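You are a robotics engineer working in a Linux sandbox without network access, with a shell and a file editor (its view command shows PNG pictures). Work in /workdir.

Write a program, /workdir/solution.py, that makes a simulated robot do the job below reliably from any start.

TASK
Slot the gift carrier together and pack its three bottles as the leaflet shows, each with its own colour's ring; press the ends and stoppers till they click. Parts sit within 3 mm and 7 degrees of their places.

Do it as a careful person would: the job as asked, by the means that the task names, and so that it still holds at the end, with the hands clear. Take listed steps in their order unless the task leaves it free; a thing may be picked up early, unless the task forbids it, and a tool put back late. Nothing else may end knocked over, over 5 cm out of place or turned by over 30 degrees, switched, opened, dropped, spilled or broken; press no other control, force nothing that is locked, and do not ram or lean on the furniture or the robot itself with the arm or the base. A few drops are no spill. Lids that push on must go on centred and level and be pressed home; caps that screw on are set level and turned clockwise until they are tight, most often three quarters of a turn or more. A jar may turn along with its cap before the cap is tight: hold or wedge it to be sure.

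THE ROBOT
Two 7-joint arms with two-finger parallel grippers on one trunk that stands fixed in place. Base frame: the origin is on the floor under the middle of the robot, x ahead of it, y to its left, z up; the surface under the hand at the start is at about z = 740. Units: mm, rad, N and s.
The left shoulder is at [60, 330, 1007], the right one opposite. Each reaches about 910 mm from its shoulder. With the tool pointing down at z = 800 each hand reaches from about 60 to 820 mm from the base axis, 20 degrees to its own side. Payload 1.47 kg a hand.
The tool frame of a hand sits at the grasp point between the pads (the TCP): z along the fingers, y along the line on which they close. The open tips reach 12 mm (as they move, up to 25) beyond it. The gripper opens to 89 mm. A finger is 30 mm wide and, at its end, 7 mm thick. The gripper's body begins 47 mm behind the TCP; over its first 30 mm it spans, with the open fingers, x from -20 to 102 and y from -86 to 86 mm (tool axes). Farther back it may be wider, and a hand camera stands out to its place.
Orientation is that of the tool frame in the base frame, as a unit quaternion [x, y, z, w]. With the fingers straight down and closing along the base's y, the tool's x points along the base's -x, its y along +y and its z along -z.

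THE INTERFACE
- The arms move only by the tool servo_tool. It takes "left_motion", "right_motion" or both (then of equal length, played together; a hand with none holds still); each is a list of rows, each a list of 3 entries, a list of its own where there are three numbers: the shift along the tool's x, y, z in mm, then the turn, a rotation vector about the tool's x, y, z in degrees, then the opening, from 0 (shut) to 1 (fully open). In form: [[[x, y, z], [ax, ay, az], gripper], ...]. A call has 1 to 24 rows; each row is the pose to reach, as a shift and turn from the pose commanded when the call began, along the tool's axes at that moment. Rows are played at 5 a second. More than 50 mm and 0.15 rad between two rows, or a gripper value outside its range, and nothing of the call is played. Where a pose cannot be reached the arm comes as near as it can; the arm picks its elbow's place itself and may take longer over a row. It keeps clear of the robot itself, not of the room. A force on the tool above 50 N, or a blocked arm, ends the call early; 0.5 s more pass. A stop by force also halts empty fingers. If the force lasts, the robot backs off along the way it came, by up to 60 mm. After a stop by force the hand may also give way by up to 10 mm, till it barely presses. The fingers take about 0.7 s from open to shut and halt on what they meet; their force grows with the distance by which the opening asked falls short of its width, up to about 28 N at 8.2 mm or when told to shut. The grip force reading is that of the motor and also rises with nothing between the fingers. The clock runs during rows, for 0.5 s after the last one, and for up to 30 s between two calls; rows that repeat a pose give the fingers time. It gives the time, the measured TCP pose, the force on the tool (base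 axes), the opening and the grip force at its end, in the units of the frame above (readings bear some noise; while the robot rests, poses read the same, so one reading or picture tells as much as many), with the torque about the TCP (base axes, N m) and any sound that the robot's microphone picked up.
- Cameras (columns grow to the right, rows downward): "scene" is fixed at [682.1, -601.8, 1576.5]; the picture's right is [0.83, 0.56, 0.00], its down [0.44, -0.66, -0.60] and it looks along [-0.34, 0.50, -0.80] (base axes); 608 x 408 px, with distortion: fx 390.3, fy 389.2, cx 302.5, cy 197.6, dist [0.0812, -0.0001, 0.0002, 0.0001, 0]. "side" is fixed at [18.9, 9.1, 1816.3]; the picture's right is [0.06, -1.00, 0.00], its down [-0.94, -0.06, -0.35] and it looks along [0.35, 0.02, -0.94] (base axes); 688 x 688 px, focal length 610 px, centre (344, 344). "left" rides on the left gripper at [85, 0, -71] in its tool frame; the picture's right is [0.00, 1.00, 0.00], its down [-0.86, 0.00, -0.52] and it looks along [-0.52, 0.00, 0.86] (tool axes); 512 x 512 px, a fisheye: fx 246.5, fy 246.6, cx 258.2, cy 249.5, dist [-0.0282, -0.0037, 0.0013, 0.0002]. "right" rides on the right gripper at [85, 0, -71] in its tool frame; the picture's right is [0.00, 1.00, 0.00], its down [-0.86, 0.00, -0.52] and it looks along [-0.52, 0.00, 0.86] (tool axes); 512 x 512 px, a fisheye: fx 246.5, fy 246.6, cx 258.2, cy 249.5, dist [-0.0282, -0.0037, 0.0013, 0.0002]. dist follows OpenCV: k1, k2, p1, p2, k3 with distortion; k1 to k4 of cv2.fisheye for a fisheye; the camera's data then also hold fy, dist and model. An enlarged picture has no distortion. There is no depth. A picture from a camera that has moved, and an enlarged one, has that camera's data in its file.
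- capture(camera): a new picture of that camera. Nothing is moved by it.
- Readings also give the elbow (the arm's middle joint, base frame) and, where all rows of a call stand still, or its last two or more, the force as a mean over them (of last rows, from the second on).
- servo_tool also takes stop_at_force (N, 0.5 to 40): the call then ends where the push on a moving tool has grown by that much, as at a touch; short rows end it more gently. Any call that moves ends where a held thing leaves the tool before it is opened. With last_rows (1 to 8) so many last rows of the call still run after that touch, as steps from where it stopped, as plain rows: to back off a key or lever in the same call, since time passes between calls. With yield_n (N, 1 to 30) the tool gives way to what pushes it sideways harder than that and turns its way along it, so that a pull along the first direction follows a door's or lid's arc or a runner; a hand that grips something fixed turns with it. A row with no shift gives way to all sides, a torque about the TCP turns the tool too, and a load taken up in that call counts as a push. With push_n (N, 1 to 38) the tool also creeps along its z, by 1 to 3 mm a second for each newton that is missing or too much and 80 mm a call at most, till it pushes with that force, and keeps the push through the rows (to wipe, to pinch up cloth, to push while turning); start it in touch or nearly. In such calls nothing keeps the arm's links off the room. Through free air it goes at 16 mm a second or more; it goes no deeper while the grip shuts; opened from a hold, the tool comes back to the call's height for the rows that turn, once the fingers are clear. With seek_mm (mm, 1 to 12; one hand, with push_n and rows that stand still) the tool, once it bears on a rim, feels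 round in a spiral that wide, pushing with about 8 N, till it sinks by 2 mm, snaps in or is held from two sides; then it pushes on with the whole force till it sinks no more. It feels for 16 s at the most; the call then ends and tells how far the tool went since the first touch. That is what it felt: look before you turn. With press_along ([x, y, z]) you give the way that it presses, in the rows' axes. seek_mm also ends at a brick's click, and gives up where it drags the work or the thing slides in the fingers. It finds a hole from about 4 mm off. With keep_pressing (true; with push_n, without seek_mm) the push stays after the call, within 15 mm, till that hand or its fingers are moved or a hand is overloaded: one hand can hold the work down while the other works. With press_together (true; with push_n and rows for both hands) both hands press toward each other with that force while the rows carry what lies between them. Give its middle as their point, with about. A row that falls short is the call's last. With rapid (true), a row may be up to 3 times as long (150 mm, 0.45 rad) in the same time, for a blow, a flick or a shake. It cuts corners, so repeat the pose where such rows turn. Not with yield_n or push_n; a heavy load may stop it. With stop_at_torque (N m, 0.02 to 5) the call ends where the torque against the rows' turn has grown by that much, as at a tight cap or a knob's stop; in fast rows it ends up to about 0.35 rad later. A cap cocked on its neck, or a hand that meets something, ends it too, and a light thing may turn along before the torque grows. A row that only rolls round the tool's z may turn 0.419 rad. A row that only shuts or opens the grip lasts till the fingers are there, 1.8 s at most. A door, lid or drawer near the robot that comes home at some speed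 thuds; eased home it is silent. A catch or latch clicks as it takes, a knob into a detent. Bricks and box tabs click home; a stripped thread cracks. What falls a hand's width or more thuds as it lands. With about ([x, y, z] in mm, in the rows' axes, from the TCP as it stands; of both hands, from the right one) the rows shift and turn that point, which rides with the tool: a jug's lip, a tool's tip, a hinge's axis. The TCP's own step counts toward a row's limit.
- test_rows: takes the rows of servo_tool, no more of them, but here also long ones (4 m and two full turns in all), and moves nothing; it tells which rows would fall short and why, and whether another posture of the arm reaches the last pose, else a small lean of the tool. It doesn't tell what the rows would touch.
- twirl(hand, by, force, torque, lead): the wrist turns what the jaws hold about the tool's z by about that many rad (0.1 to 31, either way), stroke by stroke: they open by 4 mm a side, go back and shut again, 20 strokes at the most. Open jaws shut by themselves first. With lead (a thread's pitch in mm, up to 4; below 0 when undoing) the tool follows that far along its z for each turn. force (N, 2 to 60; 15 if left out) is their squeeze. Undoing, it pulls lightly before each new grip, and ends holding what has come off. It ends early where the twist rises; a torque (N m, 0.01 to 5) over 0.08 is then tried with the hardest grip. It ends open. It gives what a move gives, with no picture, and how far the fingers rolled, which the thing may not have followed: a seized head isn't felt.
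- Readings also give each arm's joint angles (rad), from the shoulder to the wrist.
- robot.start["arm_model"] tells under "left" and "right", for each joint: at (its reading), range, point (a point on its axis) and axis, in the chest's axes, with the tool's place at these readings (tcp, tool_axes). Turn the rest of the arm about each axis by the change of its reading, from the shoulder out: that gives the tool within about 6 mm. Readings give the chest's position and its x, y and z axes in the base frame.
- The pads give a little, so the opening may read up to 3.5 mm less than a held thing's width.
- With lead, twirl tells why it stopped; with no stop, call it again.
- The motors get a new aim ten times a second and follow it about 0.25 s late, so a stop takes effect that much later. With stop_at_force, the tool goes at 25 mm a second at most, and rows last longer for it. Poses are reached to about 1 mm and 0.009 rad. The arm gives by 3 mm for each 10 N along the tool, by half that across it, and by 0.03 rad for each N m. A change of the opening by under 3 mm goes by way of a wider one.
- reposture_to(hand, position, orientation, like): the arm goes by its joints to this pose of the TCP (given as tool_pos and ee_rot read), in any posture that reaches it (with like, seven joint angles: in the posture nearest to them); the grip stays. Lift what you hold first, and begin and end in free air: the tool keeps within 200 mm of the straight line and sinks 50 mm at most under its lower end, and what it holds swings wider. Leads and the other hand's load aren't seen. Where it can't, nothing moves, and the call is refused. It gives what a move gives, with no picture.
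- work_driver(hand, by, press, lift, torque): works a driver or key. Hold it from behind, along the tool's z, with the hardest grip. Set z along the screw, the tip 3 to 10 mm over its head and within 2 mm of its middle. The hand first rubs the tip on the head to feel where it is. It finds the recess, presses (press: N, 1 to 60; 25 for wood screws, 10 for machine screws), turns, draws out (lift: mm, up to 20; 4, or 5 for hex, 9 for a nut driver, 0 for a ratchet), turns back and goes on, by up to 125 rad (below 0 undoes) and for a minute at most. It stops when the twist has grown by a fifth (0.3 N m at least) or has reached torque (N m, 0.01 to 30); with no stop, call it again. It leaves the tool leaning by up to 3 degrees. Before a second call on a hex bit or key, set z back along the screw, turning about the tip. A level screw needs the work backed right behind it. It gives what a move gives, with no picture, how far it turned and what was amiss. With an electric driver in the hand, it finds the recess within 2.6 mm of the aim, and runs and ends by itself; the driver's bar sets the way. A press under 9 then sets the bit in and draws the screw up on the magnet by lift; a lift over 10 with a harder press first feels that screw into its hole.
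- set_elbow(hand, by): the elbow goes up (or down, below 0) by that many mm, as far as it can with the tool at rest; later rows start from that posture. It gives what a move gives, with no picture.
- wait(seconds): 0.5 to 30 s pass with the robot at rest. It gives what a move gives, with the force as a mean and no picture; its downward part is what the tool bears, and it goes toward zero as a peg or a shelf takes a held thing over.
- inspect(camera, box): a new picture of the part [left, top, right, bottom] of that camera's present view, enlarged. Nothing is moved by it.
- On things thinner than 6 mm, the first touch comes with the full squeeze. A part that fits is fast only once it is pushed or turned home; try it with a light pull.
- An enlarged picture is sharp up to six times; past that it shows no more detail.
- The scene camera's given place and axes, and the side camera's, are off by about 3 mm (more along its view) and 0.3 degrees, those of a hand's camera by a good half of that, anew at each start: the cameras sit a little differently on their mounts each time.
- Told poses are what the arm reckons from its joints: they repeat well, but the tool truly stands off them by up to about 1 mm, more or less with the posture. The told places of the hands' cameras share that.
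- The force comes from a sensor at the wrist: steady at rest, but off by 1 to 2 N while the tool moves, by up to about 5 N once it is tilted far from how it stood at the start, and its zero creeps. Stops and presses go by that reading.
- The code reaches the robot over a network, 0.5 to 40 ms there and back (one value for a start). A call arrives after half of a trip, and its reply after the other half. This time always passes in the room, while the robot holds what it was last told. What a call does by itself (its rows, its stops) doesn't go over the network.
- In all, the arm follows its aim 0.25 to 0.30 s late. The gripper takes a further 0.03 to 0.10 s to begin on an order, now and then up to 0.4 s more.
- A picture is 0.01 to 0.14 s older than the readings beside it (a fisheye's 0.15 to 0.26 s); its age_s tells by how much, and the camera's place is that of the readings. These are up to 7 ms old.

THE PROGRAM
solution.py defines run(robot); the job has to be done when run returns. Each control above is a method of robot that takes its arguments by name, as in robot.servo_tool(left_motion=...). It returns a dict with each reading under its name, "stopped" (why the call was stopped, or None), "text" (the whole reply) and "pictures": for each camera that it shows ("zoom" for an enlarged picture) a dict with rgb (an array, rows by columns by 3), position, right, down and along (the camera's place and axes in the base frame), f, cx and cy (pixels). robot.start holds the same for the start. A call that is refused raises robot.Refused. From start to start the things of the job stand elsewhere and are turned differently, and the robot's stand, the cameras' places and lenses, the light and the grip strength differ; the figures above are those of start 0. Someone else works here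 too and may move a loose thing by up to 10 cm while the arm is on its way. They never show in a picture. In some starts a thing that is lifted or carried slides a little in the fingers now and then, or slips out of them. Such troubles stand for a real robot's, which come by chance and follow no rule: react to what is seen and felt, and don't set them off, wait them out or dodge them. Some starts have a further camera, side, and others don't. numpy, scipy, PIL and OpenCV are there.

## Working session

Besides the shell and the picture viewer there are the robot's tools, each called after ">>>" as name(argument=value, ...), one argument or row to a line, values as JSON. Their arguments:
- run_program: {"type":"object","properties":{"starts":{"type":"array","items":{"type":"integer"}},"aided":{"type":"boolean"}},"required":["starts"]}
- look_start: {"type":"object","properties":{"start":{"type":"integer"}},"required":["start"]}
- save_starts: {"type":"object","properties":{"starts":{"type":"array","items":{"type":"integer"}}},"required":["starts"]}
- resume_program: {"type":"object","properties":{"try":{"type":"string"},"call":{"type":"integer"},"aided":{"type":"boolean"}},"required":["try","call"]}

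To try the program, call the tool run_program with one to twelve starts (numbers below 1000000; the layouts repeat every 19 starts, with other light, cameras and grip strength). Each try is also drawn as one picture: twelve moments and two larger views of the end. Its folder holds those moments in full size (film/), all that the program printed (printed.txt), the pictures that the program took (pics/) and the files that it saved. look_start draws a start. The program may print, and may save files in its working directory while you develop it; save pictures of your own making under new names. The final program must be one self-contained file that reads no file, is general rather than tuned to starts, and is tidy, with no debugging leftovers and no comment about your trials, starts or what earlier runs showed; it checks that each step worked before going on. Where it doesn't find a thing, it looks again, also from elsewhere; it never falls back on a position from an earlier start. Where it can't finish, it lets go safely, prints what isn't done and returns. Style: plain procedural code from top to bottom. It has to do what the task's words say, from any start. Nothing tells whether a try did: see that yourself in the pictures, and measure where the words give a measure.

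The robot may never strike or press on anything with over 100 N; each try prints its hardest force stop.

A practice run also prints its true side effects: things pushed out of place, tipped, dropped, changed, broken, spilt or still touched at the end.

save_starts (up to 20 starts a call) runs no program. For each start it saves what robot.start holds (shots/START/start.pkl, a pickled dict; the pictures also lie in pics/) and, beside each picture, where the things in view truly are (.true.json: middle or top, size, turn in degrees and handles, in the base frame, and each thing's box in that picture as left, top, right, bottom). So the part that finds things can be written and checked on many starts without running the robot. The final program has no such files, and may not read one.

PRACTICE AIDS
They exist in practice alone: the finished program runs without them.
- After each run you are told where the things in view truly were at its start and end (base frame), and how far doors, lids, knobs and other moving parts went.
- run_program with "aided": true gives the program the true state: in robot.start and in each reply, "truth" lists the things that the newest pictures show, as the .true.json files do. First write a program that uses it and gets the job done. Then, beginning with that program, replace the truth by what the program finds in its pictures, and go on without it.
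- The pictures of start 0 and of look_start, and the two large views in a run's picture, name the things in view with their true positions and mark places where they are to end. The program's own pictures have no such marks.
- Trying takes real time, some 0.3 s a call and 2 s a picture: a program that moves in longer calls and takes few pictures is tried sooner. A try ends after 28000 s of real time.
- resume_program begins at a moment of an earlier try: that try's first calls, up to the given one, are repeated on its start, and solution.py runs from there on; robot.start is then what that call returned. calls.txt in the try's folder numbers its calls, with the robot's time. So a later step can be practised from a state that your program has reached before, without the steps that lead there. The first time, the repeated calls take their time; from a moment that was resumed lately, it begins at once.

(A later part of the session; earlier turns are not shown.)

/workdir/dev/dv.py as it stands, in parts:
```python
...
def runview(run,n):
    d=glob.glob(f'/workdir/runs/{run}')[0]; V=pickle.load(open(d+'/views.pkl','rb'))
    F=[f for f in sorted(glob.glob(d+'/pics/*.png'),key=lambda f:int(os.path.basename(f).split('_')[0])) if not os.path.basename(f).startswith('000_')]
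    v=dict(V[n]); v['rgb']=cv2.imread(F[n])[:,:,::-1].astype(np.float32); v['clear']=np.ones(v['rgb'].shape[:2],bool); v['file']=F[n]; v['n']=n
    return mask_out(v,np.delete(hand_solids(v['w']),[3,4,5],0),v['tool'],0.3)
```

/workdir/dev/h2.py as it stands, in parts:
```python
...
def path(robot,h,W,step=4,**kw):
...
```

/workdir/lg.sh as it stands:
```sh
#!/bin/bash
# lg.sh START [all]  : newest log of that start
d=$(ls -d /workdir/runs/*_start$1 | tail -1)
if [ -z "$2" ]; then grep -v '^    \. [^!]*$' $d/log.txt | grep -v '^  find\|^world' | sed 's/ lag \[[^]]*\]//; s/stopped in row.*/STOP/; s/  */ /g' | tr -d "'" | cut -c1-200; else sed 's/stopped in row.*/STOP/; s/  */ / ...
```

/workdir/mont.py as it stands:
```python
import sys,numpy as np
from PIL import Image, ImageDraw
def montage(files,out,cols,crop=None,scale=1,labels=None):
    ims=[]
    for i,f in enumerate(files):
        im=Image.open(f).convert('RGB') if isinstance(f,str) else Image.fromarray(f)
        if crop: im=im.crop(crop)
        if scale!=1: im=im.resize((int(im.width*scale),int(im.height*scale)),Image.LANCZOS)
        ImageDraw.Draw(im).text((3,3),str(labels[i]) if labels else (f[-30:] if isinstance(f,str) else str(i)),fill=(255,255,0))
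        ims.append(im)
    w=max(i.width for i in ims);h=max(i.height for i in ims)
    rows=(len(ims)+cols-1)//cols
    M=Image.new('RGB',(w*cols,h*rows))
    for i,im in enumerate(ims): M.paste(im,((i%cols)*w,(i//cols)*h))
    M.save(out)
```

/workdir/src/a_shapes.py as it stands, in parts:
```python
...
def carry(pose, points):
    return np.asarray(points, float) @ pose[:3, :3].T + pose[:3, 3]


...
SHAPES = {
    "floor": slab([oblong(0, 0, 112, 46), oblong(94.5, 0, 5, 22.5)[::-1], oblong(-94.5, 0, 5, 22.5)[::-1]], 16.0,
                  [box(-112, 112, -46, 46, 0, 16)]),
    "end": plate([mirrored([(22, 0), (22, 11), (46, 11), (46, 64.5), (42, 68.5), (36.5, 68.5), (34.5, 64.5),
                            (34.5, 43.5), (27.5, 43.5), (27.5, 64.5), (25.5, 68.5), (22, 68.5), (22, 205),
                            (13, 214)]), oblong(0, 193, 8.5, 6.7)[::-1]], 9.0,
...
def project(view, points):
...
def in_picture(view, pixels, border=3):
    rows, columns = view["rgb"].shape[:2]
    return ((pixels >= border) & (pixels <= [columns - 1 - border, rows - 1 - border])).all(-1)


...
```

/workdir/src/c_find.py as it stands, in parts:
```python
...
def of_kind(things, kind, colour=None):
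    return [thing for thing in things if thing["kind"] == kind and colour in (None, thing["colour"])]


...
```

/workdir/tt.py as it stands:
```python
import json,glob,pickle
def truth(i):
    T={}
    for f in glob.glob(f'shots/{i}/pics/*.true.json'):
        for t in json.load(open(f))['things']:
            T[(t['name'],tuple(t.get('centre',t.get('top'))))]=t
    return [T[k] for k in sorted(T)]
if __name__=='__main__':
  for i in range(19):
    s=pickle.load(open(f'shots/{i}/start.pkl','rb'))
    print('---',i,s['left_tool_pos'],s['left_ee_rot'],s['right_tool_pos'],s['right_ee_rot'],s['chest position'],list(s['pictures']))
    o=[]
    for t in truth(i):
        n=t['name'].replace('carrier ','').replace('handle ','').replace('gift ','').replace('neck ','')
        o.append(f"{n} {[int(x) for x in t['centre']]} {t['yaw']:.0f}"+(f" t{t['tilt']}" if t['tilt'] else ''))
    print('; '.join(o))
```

View /workdir/v/a.png

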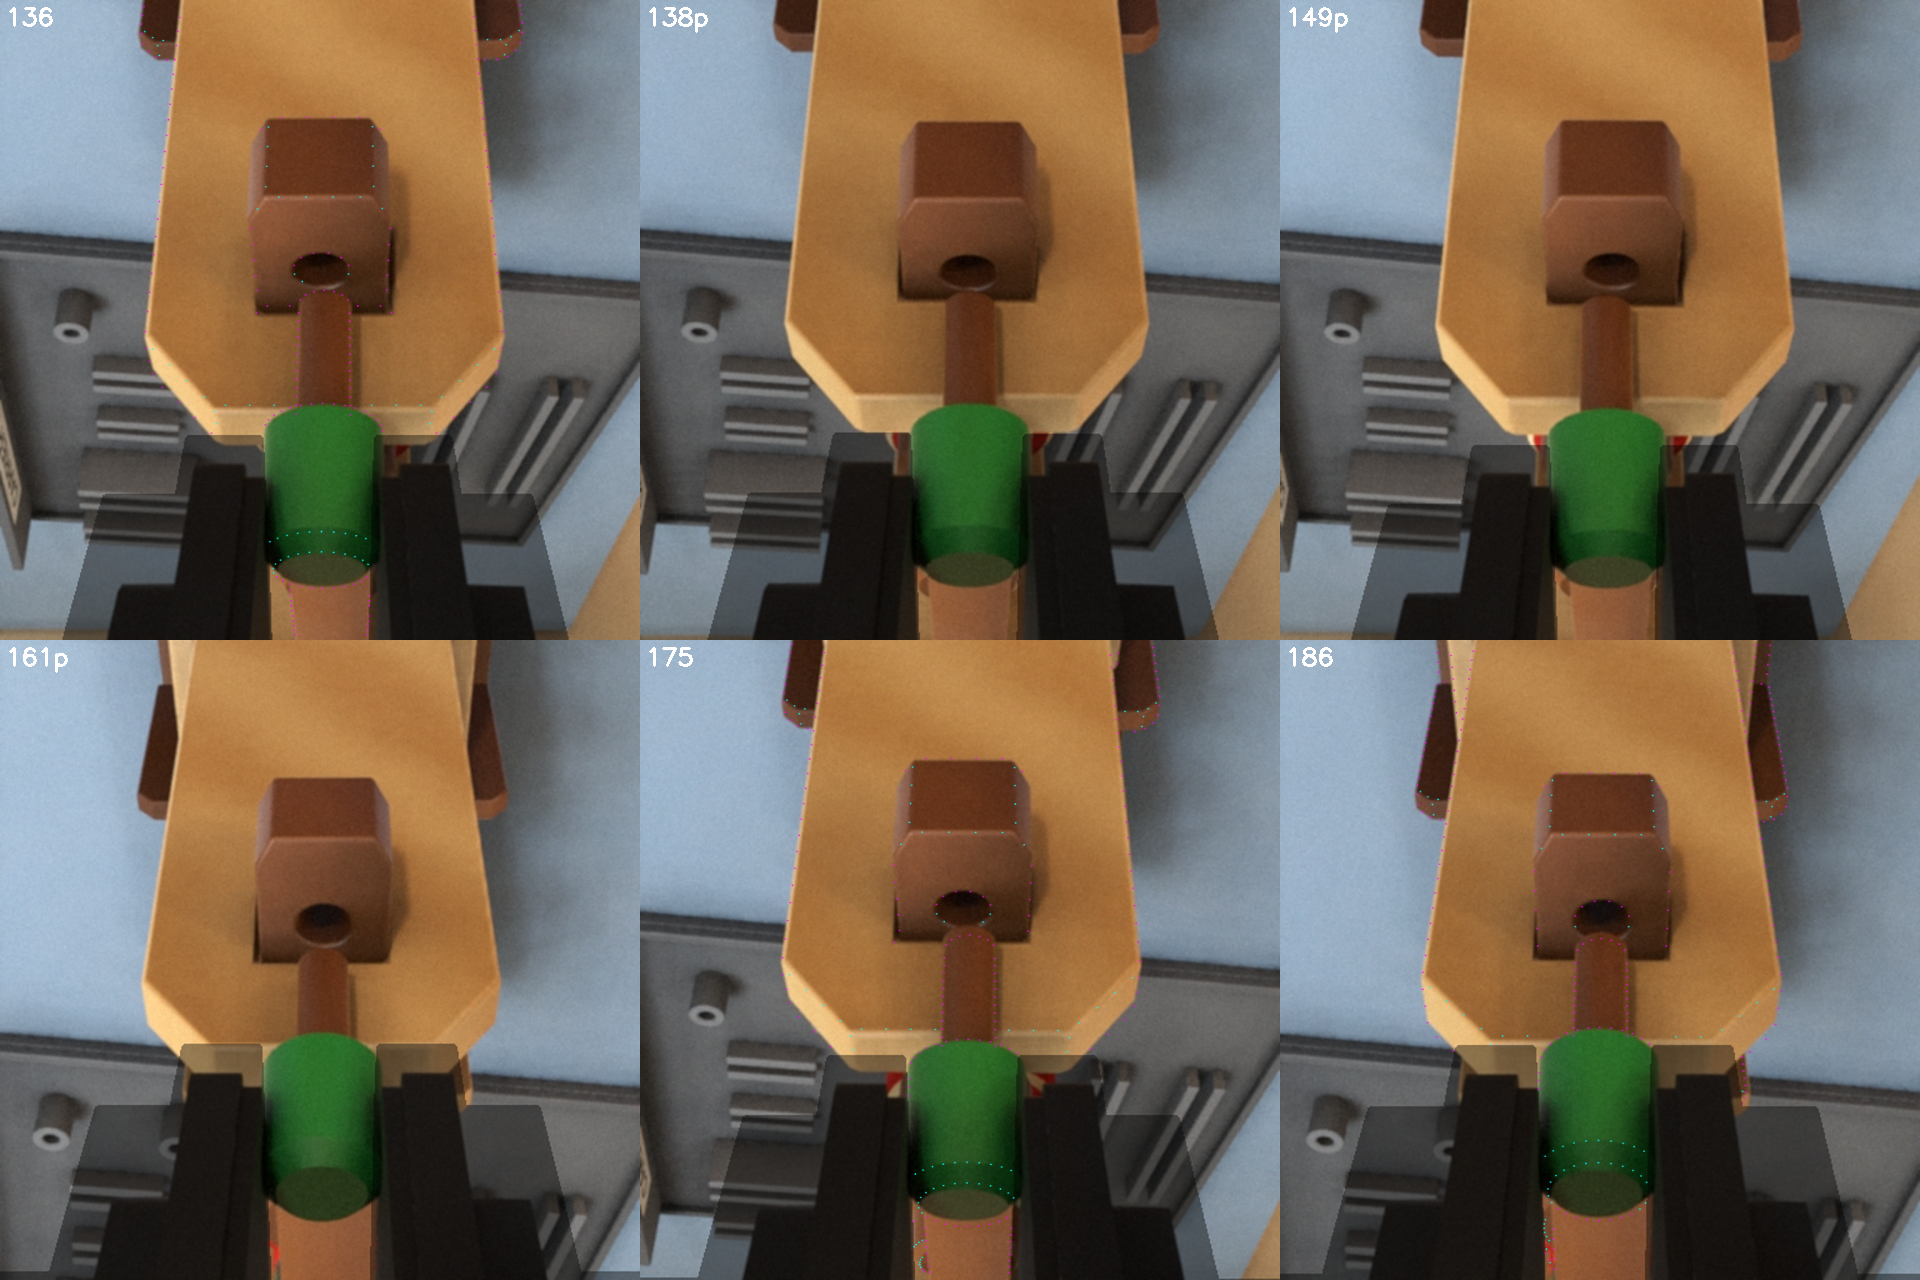

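```bash
cd /workdir && cat src/a_shapes.py | sed -n 60,337p
```

```text
def wrap(angle, period=360.0):
    return (angle + period / 2) % period - period / 2


def unit(vectors):
    return vectors / (np.linalg.norm(vectors, axis=-1, keepdims=True) + 1e-12)


def spaced(low, high, gap):
    return np.linspace(low, high, int(np.ceil(abs(high - low) / gap)) + 1)


# ---------------------------------------------------------------- shapes
# An edge sample is a row: point, tangent, the normals of its two faces, and 1 where the
# surface has the thing's own colour. A solid is a row: middle, half sizes, 1 if round.

def box(x0, x1, y0, y1, z0, z1):
    return [(x0 + x1) / 2, (y0 + y1) / 2, (z0 + z1) / 2, abs(x1 - x0) / 2, abs(y1 - y0) / 2, abs(z1 - z0) / 2, 0]


def post(radius, z0, z1, x=0.0, y=0.0):
    return [x, y, (z0 + z1) / 2, radius, radius, (z1 - z0) / 2, 1]


def line_edge(start, stop, first, second, gap):
    start, stop = np.array(start, float), np.array(stop, float)
    count = max(1, round(np.linalg.norm(stop - start) / gap))
    return [np.r_[start + (stop - start) * (i + 0.5) / count, unit(stop - start), first, second, 1]
            for i in range(count)]


def prism_edges(outlines, low, high, gap):
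    """Edges of outlines in the xy plane drawn out along z; holes run clockwise."""
    rows = []
    for outline in outlines:
        corners = np.array(outline, float)
        runs = unit(np.roll(corners, -1, 0) - corners)
        normals = np.c_[runs[:, 1], -runs[:, 0], np.zeros(len(runs))]
        for i, corner in enumerate(corners):
            following = corners[(i + 1) % len(corners)]
            rows += line_edge([*corner, high], [*following, high], UP, normals[i], gap)
            rows += line_edge([*corner, low], [*following, low], -UP, normals[i], gap)
            if normals[i] @ normals[i - 1] < 0.8:
                rows += line_edge([*corner, low], [*corner, high], normals[i], normals[i - 1], gap)
    return np.array(rows)


def mirrored(half):
    return half + [(-x, y) for x, y in half[::-1]]


def oblong(x, y, half_x, half_y):
    return [(x + half_x, y - half_y), (x + half_x, y + half_y), (x - half_x, y + half_y), (x - half_x, y - half_y)]


def round_hole(x, radius):
    return [(x + radius * np.cos(a), -radius * np.sin(a)) for a in np.arange(12) * np.pi / 6]


def plate(outlines, thickness, blocks):
    """An upright plate: outlines and blocks (x0, x1, z0, z1) are given in its xz plane."""
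    edges = prism_edges(outlines, -thickness / 2, thickness / 2, 3.0)
    edges[:, :12] = (edges[:, :12].reshape(-1, 3) @ turn(x=90)[:3, :3].T).reshape(-1, 12)
    solids = [box(x0, x1, -thickness / 2, thickness / 2, z0, z1) for x0, x1, z0, z1 in blocks]
    return {"edges": edges, "solids": np.array(solids), "barrels": [], "patches": edges[:, :3] * [1, 0.4, 1]}


def slab(outlines, height, solids, gap=3.0):
    edges = prism_edges(outlines, 0.0, height, gap)
    return {"edges": edges, "solids": np.array(solids), "barrels": [],
            "patches": edges[edges[:, 2] == height, :3] * [0.97, 0.6, 1]}


def lathe(profile, solids, gap):
    """A round thing; the profile lists radius, height, and 1 where the next stretch has the own colour."""
    rows, barrels, patches = [], [], []
    slopes = unit(np.diff(np.array(profile, float)[:, :2], axis=0))
    for i in range(1, len(profile) - 1):
        radius, height, own = profile[i]
        count = max(16, round(2 * np.pi * radius / gap))
        for angle in np.arange(count) * 2 * np.pi / count:
            out = np.array([np.cos(angle), np.sin(angle), 0.0])
            normals = [slope[1] * out - slope[0] * UP for slope in slopes[i - 1:i + 1]]
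            rows.append(np.r_[radius * out + height * UP, np.cross(UP, out), normals[0], normals[1],
                              own * profile[i - 1][2]])
            if own:
                patches.append((radius + profile[i + 1][0]) / 2 * out + (height + profile[i + 1][1]) / 2 * UP)
        if profile[i + 1][0] == radius and profile[i + 1][1] > height:
            barrels += [(radius, z, own) for z in spaced(height, profile[i + 1][1], gap)[1:-1]]
    return {"edges": np.array(rows), "solids": np.array(solids), "barrels": barrels, "patches": np.array(patches)}


def tray(fittings):
    walls = [box(-148, 148, -129, 129, 0, 6), box(143, 148, -129, 129, 0, 47), box(-148, -143, -129, 129, 0, 12),
             box(-148, 148, 124, 129, 0, 12), box(-148, 148, -129, -124, 0, 12)]
    return slab([oblong(0, 0, 148, 129)], 10.0, walls + fittings, 6.0)


def finger_reach(width):
    return np.sqrt(55.0 ** 2 - (width / 2 - 9) ** 2) - 30


def hand_solids(width):
    """The gripper and its camera as boxes in the tool frame."""
    tip, pad, knuckle = finger_reach(width), width / 2, 52.5 + 0.4 * width
    solids = [box(-23, 29, -52, 52, -47, -80), box(-29, 29, -52, 52, -80, -110), box(-35, 35, -52, 52, -110, -145),
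              box(-56, -30, -17, 17, -82, -120), box(72, 105, -24, 24, -66, -110), box(30, 100, -16, 16, -105, -135)]
    for side in (1, -1):
        solids += [box(-15.5, 15.5, side * pad, side * (pad + 7), tip - 10, tip),
                   box(-15.5, 15.5, side * pad, side * (pad + 14), tip - 39, tip - 10)]
        for part in (0.2, 0.5, 0.8):
            outer = pad + 14 + (knuckle - pad - 14) * (part + 0.2)
            low = tip - 31 + (-9 - tip) * (part - 0.15) / 0.65
            solids.append(box(-18, 18, side * pad, side * outer, -70, low))
    return np.array(solids)


SHAPES = {
    "floor": slab([oblong(0, 0, 112, 46), oblong(94.5, 0, 5, 22.5)[::-1], oblong(-94.5, 0, 5, 22.5)[::-1]], 16.0,
                  [box(-112, 112, -46, 46, 0, 16)]),
    "end": plate([mirrored([(22, 0), (22, 11), (46, 11), (46, 64.5), (42, 68.5), (36.5, 68.5), (34.5, 64.5),
                            (34.5, 43.5), (27.5, 43.5), (27.5, 64.5), (25.5, 68.5), (22, 68.5), (22, 205),
                            (13, 214)]), oblong(0, 193, 8.5, 6.7)[::-1]], 9.0,
                 [(-22, 22, 0, 186.3), (-46, 46, 11, 43.5), (34.5, 46, 11, 67), (-46, -34.5, 11, 67),
                  (-27.5, 27.5, 11, 67), (8.5, 22, 186, 207), (-22, -8.5, 186, 207), (-15, 15, 199.7, 214)]),
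    "side": plate([mirrored([(87.5, 0), (89.5, 4), (89.5, 25), (99.5, 25), (99.5, 4), (101.5, 0), (112, 0),
                             (112, 46), (108, 50), (36.85, 50), (34.85, 46), (34.85, 30), (27.65, 30),
                             (27.65, 46), (25.65, 50)])], 6.0,
                  [(-89.5, 89.5, 0, 30), (99.5, 112, 0, 47), (-112, -99.5, 0, 47), (34.85, 109, 25, 50),
                   (-109, -34.85, 25, 50), (-27.65, 27.65, 25, 50)]),
    "divider": plate([mirrored([(25.5, 0), (27.5, 4), (27.5, 20), (34.5, 20), (34.5, 4), (36.5, 0), (44, 0),
                                (44, 48), (40, 52)])], 6.0,
                     [(-27.5, 27.5, 0, 20), (34.5, 44, 0, 20), (-44, -34.5, 0, 20), (-44, 44, 20, 49),
                      (-41, 41, 20, 52)]),
    "bar": slab([mirrored([(116, -8), (120, -6), (120, 6), (116, 8)]), round_hole(106.6, 3.5),
                 round_hole(-106.6, 3.5)], 12.0, [box(-119, 119, -8, 8, 0, 12)]),
    "bottle": lathe([(0, 0, 0), (27, 2, 0), (27, 13, 1), (27, 65, 0), (27, 71, 1), (27, 94, 0), (12.5, 112, 0),
                     (13, 122, 1), (13, 136, 0), (13, 149.5, 0), (0, 150, 0)],
                    [post(27, 0, 96), post(19, 96, 105), post(13, 96, 150)], 3.0),
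    "ring": lathe([(15, 0, 0), (23, 0, 0), (23, 12, 0), (21.2, 12, 1), (16.8, 12, 0), (15, 12, 0), (15, 0, 0)],
                  [post(23, 0, 12)], 2.0),
    "stopper": lathe([(0, 0, 0), (8.8, 2, 0), (8.8, 12, 1), (14, 12, 1), (14, 23.5, 1), (11.8, 26, 1), (0, 26, 1)],
                     [post(8.8, 0, 12), post(14, 12, 24.5)], 1.5),
    "peg": lathe([(0, 0, 0), (3, 1, 0), (3, 18, 1), (6.5, 18, 1), (6.5, 32.5, 1), (5, 34, 1), (0, 34, 1)],
                 [post(3, 0, 18), post(6.5, 18, 33)], 1.2),
    "parts tray": tray([post(8, 6, 24, x, -99) for x in (53, 103)]
                       + [box(-36, -6, y - 5, y + 5, 6, 26) for y in (-70, 70)]
                       + [box(x - 9, x + 9, -60, 60, 6, 14) for x in (-76, -121)]
                       + [box(48, 109, y - 10.5, y + 10.5, 6, 33) for y in (100, 52)]
                       + [box(59, 99, y - 9, y + 9, 6, 16) for y in (4, -42)]),
    "bottle tray": tray([post(13, 6, 16, -98, y) for y in (-80, 0, 80)]),
    "leaflet": slab([oblong(148.5, 0, 148.5, 210)], 2.0, [box(0, 297, -210, 210, -1, 2)], 10.0),
    "hand": {"solids": np.vstack([hand_solids(54.0), box(-15.5, 15.5, -27, 27, -47, 25), post(48, -330, -145)])},
}
LEAFLET_LEAN = turn(y=-59)
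# How each kind lies when it has fallen over: always with its y axis up.
LIES = {kind: shift(z=rest) @ turn(x=90) @ shift(z=-middle)
        for kind, rest, middle in (("end", 4.5, 107), ("side", 3, 25), ("divider", 3, 26), ("bar", 8, 6),
                                   ("bottle", 27, 53), ("stopper", 14, 19), ("peg", 6.5, 26))}


def surface_points(solids, gap):
    points = []
    for solid in solids:
        grid = np.stack(np.meshgrid(*[spaced(-half, half, gap) for half in solid[3:6]]), -1).reshape(-1, 3)
        grid = grid[(np.abs(grid) > solid[3:6] - 1e-6).any(1)]
        if solid[6]:
            grid[:, :2] = unit(grid[:, :2]) * np.abs(grid[:, :2]).max(1, keepdims=True)
        points.append(grid + solid[:3])
    return np.concatenate(points)


def new_thing(kind, colour, pose):
    return {"kind": kind, "colour": colour, "pose": pose, "state": "loose", "seat": np.eye(4)}


def fallen(thing):
    return thing["pose"][2, 2] < 0.8


def face_down(thing):
    return thing.get("face down", False)


def top_colour(thing):
    return "light" if face_down(thing) else thing["colour"]


def up_of(thing):
    return thing["pose"][:3, 1 if fallen(thing) else 2]


def name_of(thing):
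    return f"{thing['colour']} {thing['kind']}" if thing["kind"] in ("bottle", "ring") else thing["kind"]


def middle_of(thing):
    solids = SHAPES[thing["kind"]]["solids"]
    low, high = (solids[:, :3] - solids[:, 3:6]).min(0), (solids[:, :3] + solids[:, 3:6]).max(0)
    return carry(thing["pose"], (low + high) / 2), np.linalg.norm(high - low) / 2


# ---------------------------------------------------------------- cameras

def project(view, points):
    x, y, z = ((points - view["pose"][:3, 3]) @ view["pose"][:3, :3]).T
    k = view["dist"]
    if view["model"] == "fisheye":
        radius = np.hypot(x, y) + 1e-9
        angle = np.arctan2(radius, z)
        scale = angle * np.polyval([k[3], k[2], k[1], k[0], 1], angle ** 2) / radius
        scale = np.where(angle < 1.0, scale, 1e3)
    else:
        depth = np.maximum(z, 1e-3)
        square = np.minimum((x * x + y * y) / depth ** 2, 2.0)
        scale = (1 + k[0] * square + k[1] * square ** 2) / depth
    return np.c_[x * scale, y * scale] * view["focal"] + view["centre"]


def in_picture(view, pixels, border=3):
    rows, columns = view["rgb"].shape[:2]
    return ((pixels >= border) & (pixels <= [columns - 1 - border, rows - 1 - border])).all(-1)


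def hidden_by(solids, pose, eye, points, grow):
    """Which of the points the solids hide from the eye."""
    back = inverse(pose)
    starts = carry(back, points)
    rays = carry(back, eye) - starts
    rays[np.abs(rays) < 1e-6] = 1e-6
    offsets = starts[:, None] - solids[:, :3]
    halves = np.maximum(solids[:, 3:6] + grow, 0.1)
    near, far = (-halves - offsets) / rays[:, None], (halves - offsets) / rays[:, None]
    enter, emerge = np.minimum(near, far).max(2), np.maximum(near, far).min(2)
    if solids[:, 6].any():
        flat = (rays[:, :2] ** 2).sum(1)[:, None]
        closest = -(offsets[..., :2] * rays[:, None, :2]).sum(2) / flat
        square = closest ** 2 - ((offsets[..., :2] ** 2).sum(2) - halves[:, 0] ** 2) / flat
        span = np.where(solids[:, 6] > 0, np.sign(square) * np.sqrt(np.abs(square)), np.inf)
        enter, emerge = np.maximum(enter, closest - span), np.minimum(emerge, closest + span)
    return ((enter < emerge) & (emerge > 0) & (enter < 1)).any(1)


def clear_at(view, pixels):
    spots = np.clip(np.round(pixels).astype(int), 0, np.array(view["clear"].shape[::-1]) - 1)
    return in_picture(view, pixels) & view["clear"][spots[..., 1], spots[..., 0]]


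def rows_in_sight(rows, thing, view, others):
    """Those rows whose first three columns are a point of the thing that the view shows."""
    rows, eye = rows[clear_at(view, project(view, rows[:, :3]))], view["pose"][:3, 3]
    middle, size = middle_of(thing)
    for other in [other for other in others if other is not thing] + [thing] * (thing["kind"] != "ring"):
        centre, radius = middle_of(other)
        along = np.clip((centre - middle) @ (eye - middle) / ((eye - middle) @ (eye - middle)), 0, 1)
        if len(rows) and np.linalg.norm(middle + along * (eye - middle) - centre) < size + radius:
            grow = -0.8 if other is thing else 0.6
            rows = rows[~hidden_by(SHAPES[other["kind"]]["solids"], other["pose"], eye, rows[:, :3], grow)]
    return rows


def edge_samples(thing, view, others):
    """The thing's edges that the view shows: points, tangents, and where its outline has it inside."""
    shape, pose, eye = SHAPES[thing["kind"]], thing["pose"], view["pose"][:3, 3]
    edges, local_eye = shape["edges"], carry(inverse(pose), view["pose"][:3, 3])
    sight = unit(local_eye - edges[:, :3])
    facing = np.c_[(sight * edges[:, 6:9]).sum(1), (sight * edges[:, 9:12]).sum(1)]
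    inward = np.where(facing.min(1, keepdims=True) < 0.03, -unit(edges[:, 6:9] + edges[:, 9:12]), 0.0)
    rows = np.c_[edges[:, :6], inward, edges[:, 12]][facing.max(1) > 0.03]
    bearing, distance = np.arctan2(local_eye[1], local_eye[0]), np.hypot(*local_eye[:2])
    for radius, height, own in shape["barrels"]:
        if distance > 1.3 * radius:
            for angle in bearing + np.array([1, -1]) * np.arccos(radius / distance):
                out = np.array([np.cos(angle), np.sin(angle), 0.0])
                rows = np.vstack([rows, np.r_[radius * out + height * UP, UP, -out, own]])
    rows = np.c_[carry(pose, rows[:, :3]), rows[:, 3:6] @ pose[:3, :3].T, rows[:, 6:9] @ pose[:3, :3].T, rows[:, 9]]
    rows = rows[np.abs((unit(eye - rows[:, :3]) * rows[:, 3:6]).sum(1)) < 0.97]
    return rows_in_sight(rows, thing, view, others)
```

```bash
cd /workdir && cat src/c_find.py; grep -n "^def " src/b_vision.py; cat dev/dv.py
```

```text
# ---------------------------------------------------------------- finding the things

KIT = [("end", "light", 79, 100, 0), ("end", "light", 79, 52, 0), ("divider", "dark", 79, 4, 0),
       ("divider", "dark", 79, -42, 0), ("side", "light", -76, 0, 90), ("side", "light", -121, 0, 90)]
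WANTED = ([("floor", "dark", 1)] + [("bottle", colour, 1) for colour in BOTTLE_ORDER]
          + [("ring", colour, 1) for colour in BOTTLE_ORDER]
          + [("stopper", "dark", 3), ("peg", "green", 2), ("end", "light", 2), ("side", "light", 2),
             ("divider", "dark", 2), ("bar", "dark", 1)])
ROUND = ("bottle", "ring", "stopper", "peg")
ASKEW = np.array([0.6, 0.6, 1.3, 0.8, 0.8, 0.6])
LEAST_SCORE = {"floor": 2.3, "bottle": 1.85, "ring": 2.0, "stopper": 2.35, "peg": 2.0, "end": 2.1, "side": 2.3,
               "divider": 2.4, "bar": 2.3}


def of_kind(things, kind, colour=None):
    return [thing for thing in things if thing["kind"] == kind and colour in (None, thing["colour"])]


def without_trays(things):
    return [thing for thing in things if "tray" not in thing["kind"]]


def table_extent(views):
    """Near, far, right and left edge of the table top."""
    area, gap = (0, 1300, -1000, 1000), 5.0
    share = cv2.blur(plane_maps(views, area, TABLE, "table", gap)[0][0], (3, 3)) > 0.3
    _, labels, stats, _ = cv2.connectedComponentsWithStats(share.astype(np.uint8))
    share = np.isin(labels, 1 + np.flatnonzero(stats[1:, 4] > 0.15 * stats[1:, 4].max()))
    xs, ys = np.flatnonzero(share.sum(1) > 30), np.flatnonzero(share.sum(0) > 30)
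    return np.array([area[0] + gap * xs[0], area[0] + gap * xs[-1], area[2] + gap * ys[0], area[2] + gap * ys[-1]])


def ground_under(things, point):
    for tray_ in of_kind(things, "parts tray") + of_kind(things, "bottle tray"):
        if (np.abs(carry(inverse(tray_["pose"]), point)[:2]) < [146, 127]).all():
            return TRAY_FLOOR
    return TABLE


def stand_on_ground(thing, things):
    thing["pose"] = standing(*thing["pose"][:2, 3], ground_under(things, thing["pose"][:3, 3]), yaw_of(thing["pose"]))


def settle(thing, things, slack=0.0):
    """Lifts a thing out of the ground; lays a fallen one flat on it if it nearly is."""
    ground = ground_under(things, middle_of(thing)[0])
    if fallen(thing):
        frame = thing["pose"] @ inverse(LIES[thing["kind"]])
        flat = standing(*frame[:2, 3], ground, yaw_of(frame)) @ LIES[thing["kind"]]
        if np.abs(carry(flat - thing["pose"], SHAPES[thing["kind"]]["edges"][:, :3])[:, 2]).max() < 2.5:
            thing["pose"] = flat
    lowest = carry(thing["pose"], SHAPES[thing["kind"]]["edges"][:, :3])[:, 2].min()
    thing["pose"] = shift(z=max(0.0, ground - slack - lowest)) @ thing["pose"]


def find_leaflet(views, area):
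    for score, pose in search(views, "leaflet", "paper", area, [TABLE], np.arange(-40, 41, 2), 1):
        leaflet = new_thing("leaflet", "paper", pose @ shift(-20) @ LEAFLET_LEAN)
        if score + measure([leaflet], views, [], (6, 6, 2, 0.5, 1, 2)) > 1.1:
            return [leaflet]
    return []


def find_trays(views, area, things):
    """Both trays, and the plates that stand in the holders of one of them."""
    places = search(views, "parts tray", "grey", area, [TABLE], np.arange(-30, 31, 2), 12)
    trials = []
    for score, pose in places:
        group = [new_thing("parts tray", "grey", pose)]
        group += [new_thing(kind, colour, pose @ standing(x, y, 6, yaw)) for kind, colour, x, y, yaw in KIT]
        if score > 0.55 and all(np.abs(pose - trial[1][0]["pose"])[:2, 3].max() > 12 for trial in trials):
            trials.append((measure(group, views, things + group, (8, 8, 0.5, 0.1, 0.1, 2)), group))
    found = []
    if trials and max(trial[0] for trial in trials) > 0.3:
        group = max(trials, key=lambda trial: trial[0])[1]
        found = group[:1] + [plate_ for plate_ in group[1:]
                             if measure([plate_], views, things + group, (1, 1, 0.5, 0.2, 0.2, 0.5)) > 0.3]
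    for score, pose in places:
        if score > 0.6 and all(np.abs(pose - tray_["pose"])[:2, 3].max() > 230 for tray_ in found[:1]):
            found.append(new_thing("bottle tray", "grey", pose))
            measure(found[-1:], views, things + found, (5, 3, 0.5, 0.1, 0.1, 1))
            break
    return found


def overlaps(thing, other):
    points = carry(thing["pose"], SHAPES[thing["kind"]]["edges"][:, :3])
    points = carry(inverse(other["pose"]), points + 0.3 * (middle_of(thing)[0] - points))
    solids = SHAPES[other["kind"]]["solids"]
    offsets = np.abs(points[:, None] - solids[:, :3])
    offsets[..., 0] = np.where(solids[:, 6] > 0, np.hypot(offsets[..., 0], offsets[..., 1]), offsets[..., 0])
    return (offsets < solids[:, 3:6]).all(2).any(1).mean() > 0.25


def plainness(thing, views, things, spread, frame=None):
    return 2 * measure([thing], views, things, spread, frame) + colour_share(thing, views, things)


def standing_guesses(views, kind, colour, area, things, count):
    yaws = [0] if kind in ROUND else np.arange(0, 180, {"floor": 3, "end": 6, "divider": 5}.get(kind, 2))
    bases = {"bar": [TABLE + 2, TABLE + 14], "floor": [TABLE]}.get(kind, [TABLE + 3])
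    for score, pose in search(views, kind, colour, area, bases, yaws, count + (2 if kind in ROUND else 6)):
        thing = new_thing(kind, colour, pose)
        if kind == "bar":
            spread = (3, 3, 5, 1, 1.5, 1.5)
        else:
            stand_on_ground(thing, things)
            spread = (3, 3, 1.5, 0.1, 0.1, 0.1 if kind in ROUND else 2)
        yield score + plainness(thing, views, things, spread), thing


def fallen_guesses(views, kind, colour, area, things, count):
    yaws = np.arange(0, 180, 10 if kind in ROUND else 3)
    spread = (3, 3, 4, 4, 0.1, 8) if kind in ROUND else (3, 3, 5, 1, 1.5, 1.5)
    for score, pose in search(views, "fallen " + kind, colour, area, [TABLE + 2, TABLE + 14], yaws, count + 5):
        for frame in (pose, pose @ turn(z=180)):
            thing = new_thing(kind, colour, frame @ LIES[kind])
            yield score + plainness(thing, views, things, spread, frame) - 0.35 * (kind in ROUND), thing


def tumbled_fit(views, kind, colour, things, pose):
    """Measures such a thing from the pose; a fallen one comes back with its y axis up."""
    thing = new_thing(kind, colour, pose)
    for size in (5.0, 4.0, 2.0):
        met = measure([thing], views, things, size * ASKEW, shift(*middle_of(thing)[0]))
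    share = colour_share(thing, views, things)
    if fallen(thing):
        spin = -np.degrees(np.arctan2(*thing["pose"][2, :2]))
        thing["pose"] = thing["pose"] @ turn(z=spin if kind in ROUND else 180 * round(spin / 180))
    glare = 0.3 * (kind == "divider" and fallen(thing) and met > 0.55 > share)
    return 2 * met + share + glare + 0.5, thing


def tumbled_guesses(views, kind, colour, area, things):
    shape, centre, rng = SHAPES[kind], middle_of(new_thing(kind, colour, np.eye(4)))[0], np.random.default_rng(0)
    cloud = surface_points(shape["solids"] - [0, 0, 0, 2, 2, 2, 0], 8.0)
    cloud = (shape["patches"] * [0.85, 0.85, 1] if kind in ROUND else cloud) - centre
    starts = []
    for pose in search_any_way(views, cloud, colour, area, without_trays(things)):
        if len(starts) < 8 and all(np.abs((pose - other)[:3, 2:] * [40, 1]).sum() > 10 for other in starts):
            starts.append(pose)
    fits = [tumbled_fit(views, kind, colour, things, pose @ shift(*-centre)) for pose in starts]
    for hop in range(18):
        pose = max(fits, key=lambda fit: fit[0])[1]["pose"] @ shift(*centre)
        if hop % 7 == 4:
            pose = pose @ turn(x=90 if kind == "bar" else 180)
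        else:
            pose = shift(z=rng.normal() * 9) @ pose @ turn(*rng.normal(size=3) * 4)
        fits.append(tumbled_fit(views, kind, colour, things, pose @ shift(*-centre)))
    score, thing = max(fits, key=lambda fit: fit[0])
    if kind == "bar" and thing["pose"][2, 2] < -0.7:
        thing["pose"] = thing["pose"] @ shift(z=12) @ turn(x=180)
    yield score, thing


def find_kind(views, kind, colour, area, things, count, lost, leeway):
    """Up to that many things of the kind that are not yet among the things, the plainest first."""
    trials, found = list(standing_guesses(views, kind, colour, area, things, count)), []
    if kind == "bar" or lost and kind in ("stopper", "peg"):
        trials += fallen_guesses(views, kind, colour, area, things, count)
    if lost and kind in ("end", "side", "divider", "bar", "bottle"):
        trials += tumbled_guesses(views, kind, colour, area, things)
    if lost and kind == "ring":
        trials += [(score - 0.7, {**ring, "colour": colour, "face down": True})
                   for score, ring in standing_guesses(views, kind, "light", area, things, count)]
    least = LEAST_SCORE[kind] - leeway + 0.8 * (kind == "bar" and len(views) < 3)
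    for score, thing in sorted(trials, key=lambda trial: -trial[0]):
        settle(thing, things)
        if score > least and not any(overlaps(thing, other) for other in without_trays(things) + found):
            found.append(thing)
    log('  find', colour, kind, [f'{s:.2f}{"F" * int(fallen(t))}' for s, t in sorted(trials, key=lambda t: -t[0])[:count + 3]], [at(t) for t in found[:count]])  #dev
    return found[:count]


def missing_from(things):
    return [(kind, colour, count - len(of_kind(things, kind, colour))) for kind, colour, count in WANTED
            if len(of_kind(things, kind, colour)) < count]


def screened(views, things, lost):
    """The views without the leaflet and its prop; what is lost is not looked for on the trays' labels either."""
    for thing in things:
        if thing["kind"] == "leaflet":
            views = [mask_out(view, [box(0, 297, -210, 210, -1 - 200 * lost, 2)], thing["pose"], 0) for view in views]
        elif "tray" in thing["kind"] and lost:
            views = [mask_out(view, [box(143, 148, -129, 129, 14, 47)], thing["pose"], 0) for view in views]
    return views


def find_things(views, table, things, only=None, lost=False, leeway=0.0):
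    """Adds to the things what they lack and the views show; lost ones may lie any way."""
    area = table + [4, -80, 10, -10]
    if not of_kind(things, "leaflet"):
        things += find_leaflet(views, area)
    views = screened(views, things, lost)
    if not only and not of_kind(things, "parts tray") + of_kind(things, "bottle tray"):
        things += find_trays(views, area, things)
    for kind, colour, count in missing_from(things):
        if only in (None, kind):
            things += find_kind(views, kind, colour, area, things, count, lost, leeway)
21:def table_colour(views):
29:def likeness(view, rgb, colour):
37:def colours_at(view, pixels):
42:def colour_share(thing, views, others):
52:def mask_out(view, solids, pose, grow):
89:def plane_points(area, height, gap):
94:def plane_maps(views, area, height, colour, gap=GRID):
114:def section_stencil(section, yaw):
133:def search(views, kind, colour, area, bases, yaws, count):
157:def colour_evidence(view, colour, area, things):
169:def evidence_at(views, evidences, points):
175:def search_any_way(views, cloud, colour, area, things):
199:def edge_clues(thing, view, others, frame, reach):
240:def all_clues(group, views, others, frame, reach):
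245:def weigh_clues(offsets, strengths, expected, blur):
252:def measure(group, views, others, spread, frame=None):
295:def true_mount(mount, views, things, others):
"""offline helpers"""
import sys,json,glob,re,ast,pickle,time,copy,os
os.environ['OPENBLAS_NUM_THREADS']='1'
sys.path.insert(0,'/workdir'); sys.path.insert(0,'/workdir/dev')
def log(*a): pass
def shot(*a): pass
for f in sorted(glob.glob('/workdir/src/*.py')): exec(compile(open(f).read(),f,'exec'))
np.set_printoptions(suppress=True,precision=2,linewidth=200); cv2.setNumThreads(1)
from mont import montage
from tt import truth
MOUNT0=np.eye(4); MOUNT0[:3,:3]=Rotation.from_matrix(np.array([[0,1,0],[-.8556,0,-.5176],[-.5176,0,.8556]]).T).as_matrix(); MOUNT0[:3,3]=85,0,-71.2
def loadv(f,hand=None,w=89):
    c=json.load(open(f.replace('.png','.json'))); rgb=cv2.imread(f)[:,:,::-1].astype(np.float32)
    P=np.eye(4); P[:3,:3]=Rotation.from_matrix(np.array([c['right'],c['down'],c['along']]).T).as_matrix(); P[:3,3]=c['position']
    v=dict(rgb=rgb,pose=P,focal=np.array([c['f'],c.get('fy',c['f'])]),centre=np.array([c['cx'],c['cy']]),dist=c.get('dist',[0]*4),model=c.get('model','pinhole'),covers=[],hand=hand,file=f,clear=np.ones(rgb.shape[:2],bool))
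    if hand: v['tool']=P@inverse(MOUNT0); v=mask_out(v,np.delete(hand_solids(w),[4,5],0),v['tool'],2)
    return v
HT={'floor':16,'end':214,'side':50,'divider':52,'bar':12,'bottle':150,'ring':12,'stopper':26,'peg':34}
def tthings(L):
    out=[]
    for t in L:
        n=t['name'].split(); k=n[-1]
        if k not in HT: continue
        col=n[0] if k in('bottle','ring') else {'end':'light','side':'light','peg':'green'}.get(k,'dark')
        T=standing(*t['centre'],t['yaw']+(90 if k in('end','divider') else 0))@turn(x=90 if t['tilt']==90 else 0)@shift(z=-HT[k]/2)
        out.append(new_thing(k,col,T))
    return out
def rdir(st): return glob.glob(f'/workdir/runs/00[78]_start{st}')[0]
def survey(st,zoom=True):
    d=rdir(st)+'/pics/'
    if zoom: F=sorted(glob.glob(d+'*zoom.png'))[:8]
    else: F=[f for f in sorted(glob.glob(d+'*left.png')+glob.glob(d+'*right.png')) if '000_' not in f][:8]
    V=[loadv(f,'left' if i<4 else 'right') for i,f in enumerate(F)]
    for h in (V[:4],V[4:]):
        r=table_colour(h)
        for v in h: v['table']=r
    return V
def overlay(v,things,others=None,s=2):
    im=cv2.resize((v['rgb']*np.where(v['clear'],1,.6)[...,None]).astype(np.uint8),None,fx=s,fy=s,interpolation=cv2.INTER_CUBIC)
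    for t in things:
        r=edge_samples(t,v,others if others is not None else things)
        for u,k in zip(project(v,r[:,:3]),r[:,6:9].any(1)):
            cv2.circle(im,tuple(np.round(((u+.5)*s-.5)*8).astype(int).tolist()),5,(255,0,255) if k else (0,255,255),-1,cv2.LINE_AA,3)
    return im
def calviews(st,hand):
    L=[l for l in open(rdir(st)+'/log.txt') if l.startswith(hand+' pos')][:4]
    F=sorted(glob.glob(rdir(st)+'/pics/*zoom.png'))[8:]; F=F[:4] if hand=='left' else F[6:10]
    V=[]
    for l,f in zip(L,F):
        p,q=[ast.literal_eval(x) for x in re.findall(r'\[[^\]]*\]',l)[:2]]
        v=loadv(f,hand); T=shift(*p); T[:3,:3]=Rotation.from_quat(q).as_matrix(); v['told']=v['pose']; v['tool']=T; v['pose']=T@MOUNT0; V.append(v)
    return V
def runview(run,n):
    d=glob.glob(f'/workdir/runs/{run}')[0]; V=pickle.load(open(d+'/views.pkl','rb'))
    F=[f for f in sorted(glob.glob(d+'/pics/*.png'),key=lambda f:int(os.path.basename(f).split('_')[0])) if not os.path.basename(f).startswith('000_')]
    v=dict(V[n]); v['rgb']=cv2.imread(F[n])[:,:,::-1].astype(np.float32); v['clear']=np.ones(v['rgb'].shape[:2],bool); v['file']=F[n]; v['n']=n
    return mask_out(v,np.delete(hand_solids(v['w']),[3,4,5],0),v['tool'],0.3)
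```

```bash
cd /workdir && cat > dev/t51.py <<'EOF'
import sys; sys.path.insert(0,'/workdir/dev')
from dv import *
def wire(im,v,sol,pose,col,s=2):
    for b in sol:
        if b[6]: continue
        C=[b[:3]+b[3:6]*np.array(k) for k in product((-1,1),repeat=3)]
        for i in range(8):
            for j in range(i):
                if bin(i^j).count('1')==1:
                    P=project(v,carry(pose,np.linspace(C[i],C[j],60)))
                    for p in P[in_picture(v,P)]: cv2.circle(im,tuple(((p+.5)*s).astype(int).tolist()),1,col,-1)
ims=[]
for n in sys.argv[2:]:
    v=runview(sys.argv[1],int(n)); im=cv2.resize(np.clip(v['rgb']*1.5,0,255).astype(np.uint8),None,fx=2,fy=2)
    tr=of_kind(v['things'],'parts tray')[0]
    wire(im,v,SHAPES['parts tray']['solids'],tr['pose'],(255,0,0))
    ims.append(im)
cv2.imwrite('v/a.png',np.hstack(ims)[:,:,::-1])
EOF
python3 dev/t51.py 042_start156 135 138; ./lg.sh 156 all | grep -A7 "^PUSH" | grep "force=5\|force=7" | cut -c1-130
```

```text
 . 898 l n13 force=5 [337.9 381.5 782.3] lag [-0.3 -1.1 -1.5 0. -0.3 -0.1] F [0.3 0.7 0.1] w 0.0 g 19.8 ! stops so far: 1, the har
 . 937 l n13 force=5 [341.3 380.9 782.1] lag [ 0. 1.2 -1.3 -0.2 0. -0.2] F [0.2 1.2 3.1] w 0.0 g 22.7 ! stops so far: 1, the harde
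 . 938 l n8 force=7 [342.1 382.8 782.2] lag [-24.9 1.2 -1.4 0. 0. -0.1] F [ 0. -0.4 3.6] w 0.0 g 22.8 ! stops so far: 1, the harde
 . 977 l n13 force=5 [341.5 383.2 782.2] lag [ 0.4 0.6 -1.4 0. 0.2 -0.2] F [0.5 0.9 0.3] w 0.0 g 22.8 ! stops so far: 1, the harde
 . 1016 l n13 force=5 [339.9 382.7 782.2] lag [-0.1 -0.3 -1.4 0. 0. -0. ] F [0.7 0.5 0.3] w 0.0 g 22.6 ! stops so far: 2, the hard
 . 1056 l n13 force=5 [342.8 382.3 782.2] lag [-0.1 0.5 -2.7 -0. -0.2 0. ] F [0.4 0.8 0.7] w 0.0 g 22.6 ! stops so far: 2, the har
 . 1097 l n13 force=5 [340.4 382.2 782.4] lag [-0.5 0.1 -1.6 -0.1 -0.2 0. ] F [0.3 0.9 1.1] w 0.0 g 22.8 ! stops so far: 2, the ha
 . 1138 l n13 force=5 [340.2 382.4 782.4] lag [-0.2 0.1 -1.6 0. 0. 0.1] F [ 0.7 0.9 -0.1] w 0.0 g 19.4 ! stops so far: 2, the hard
```

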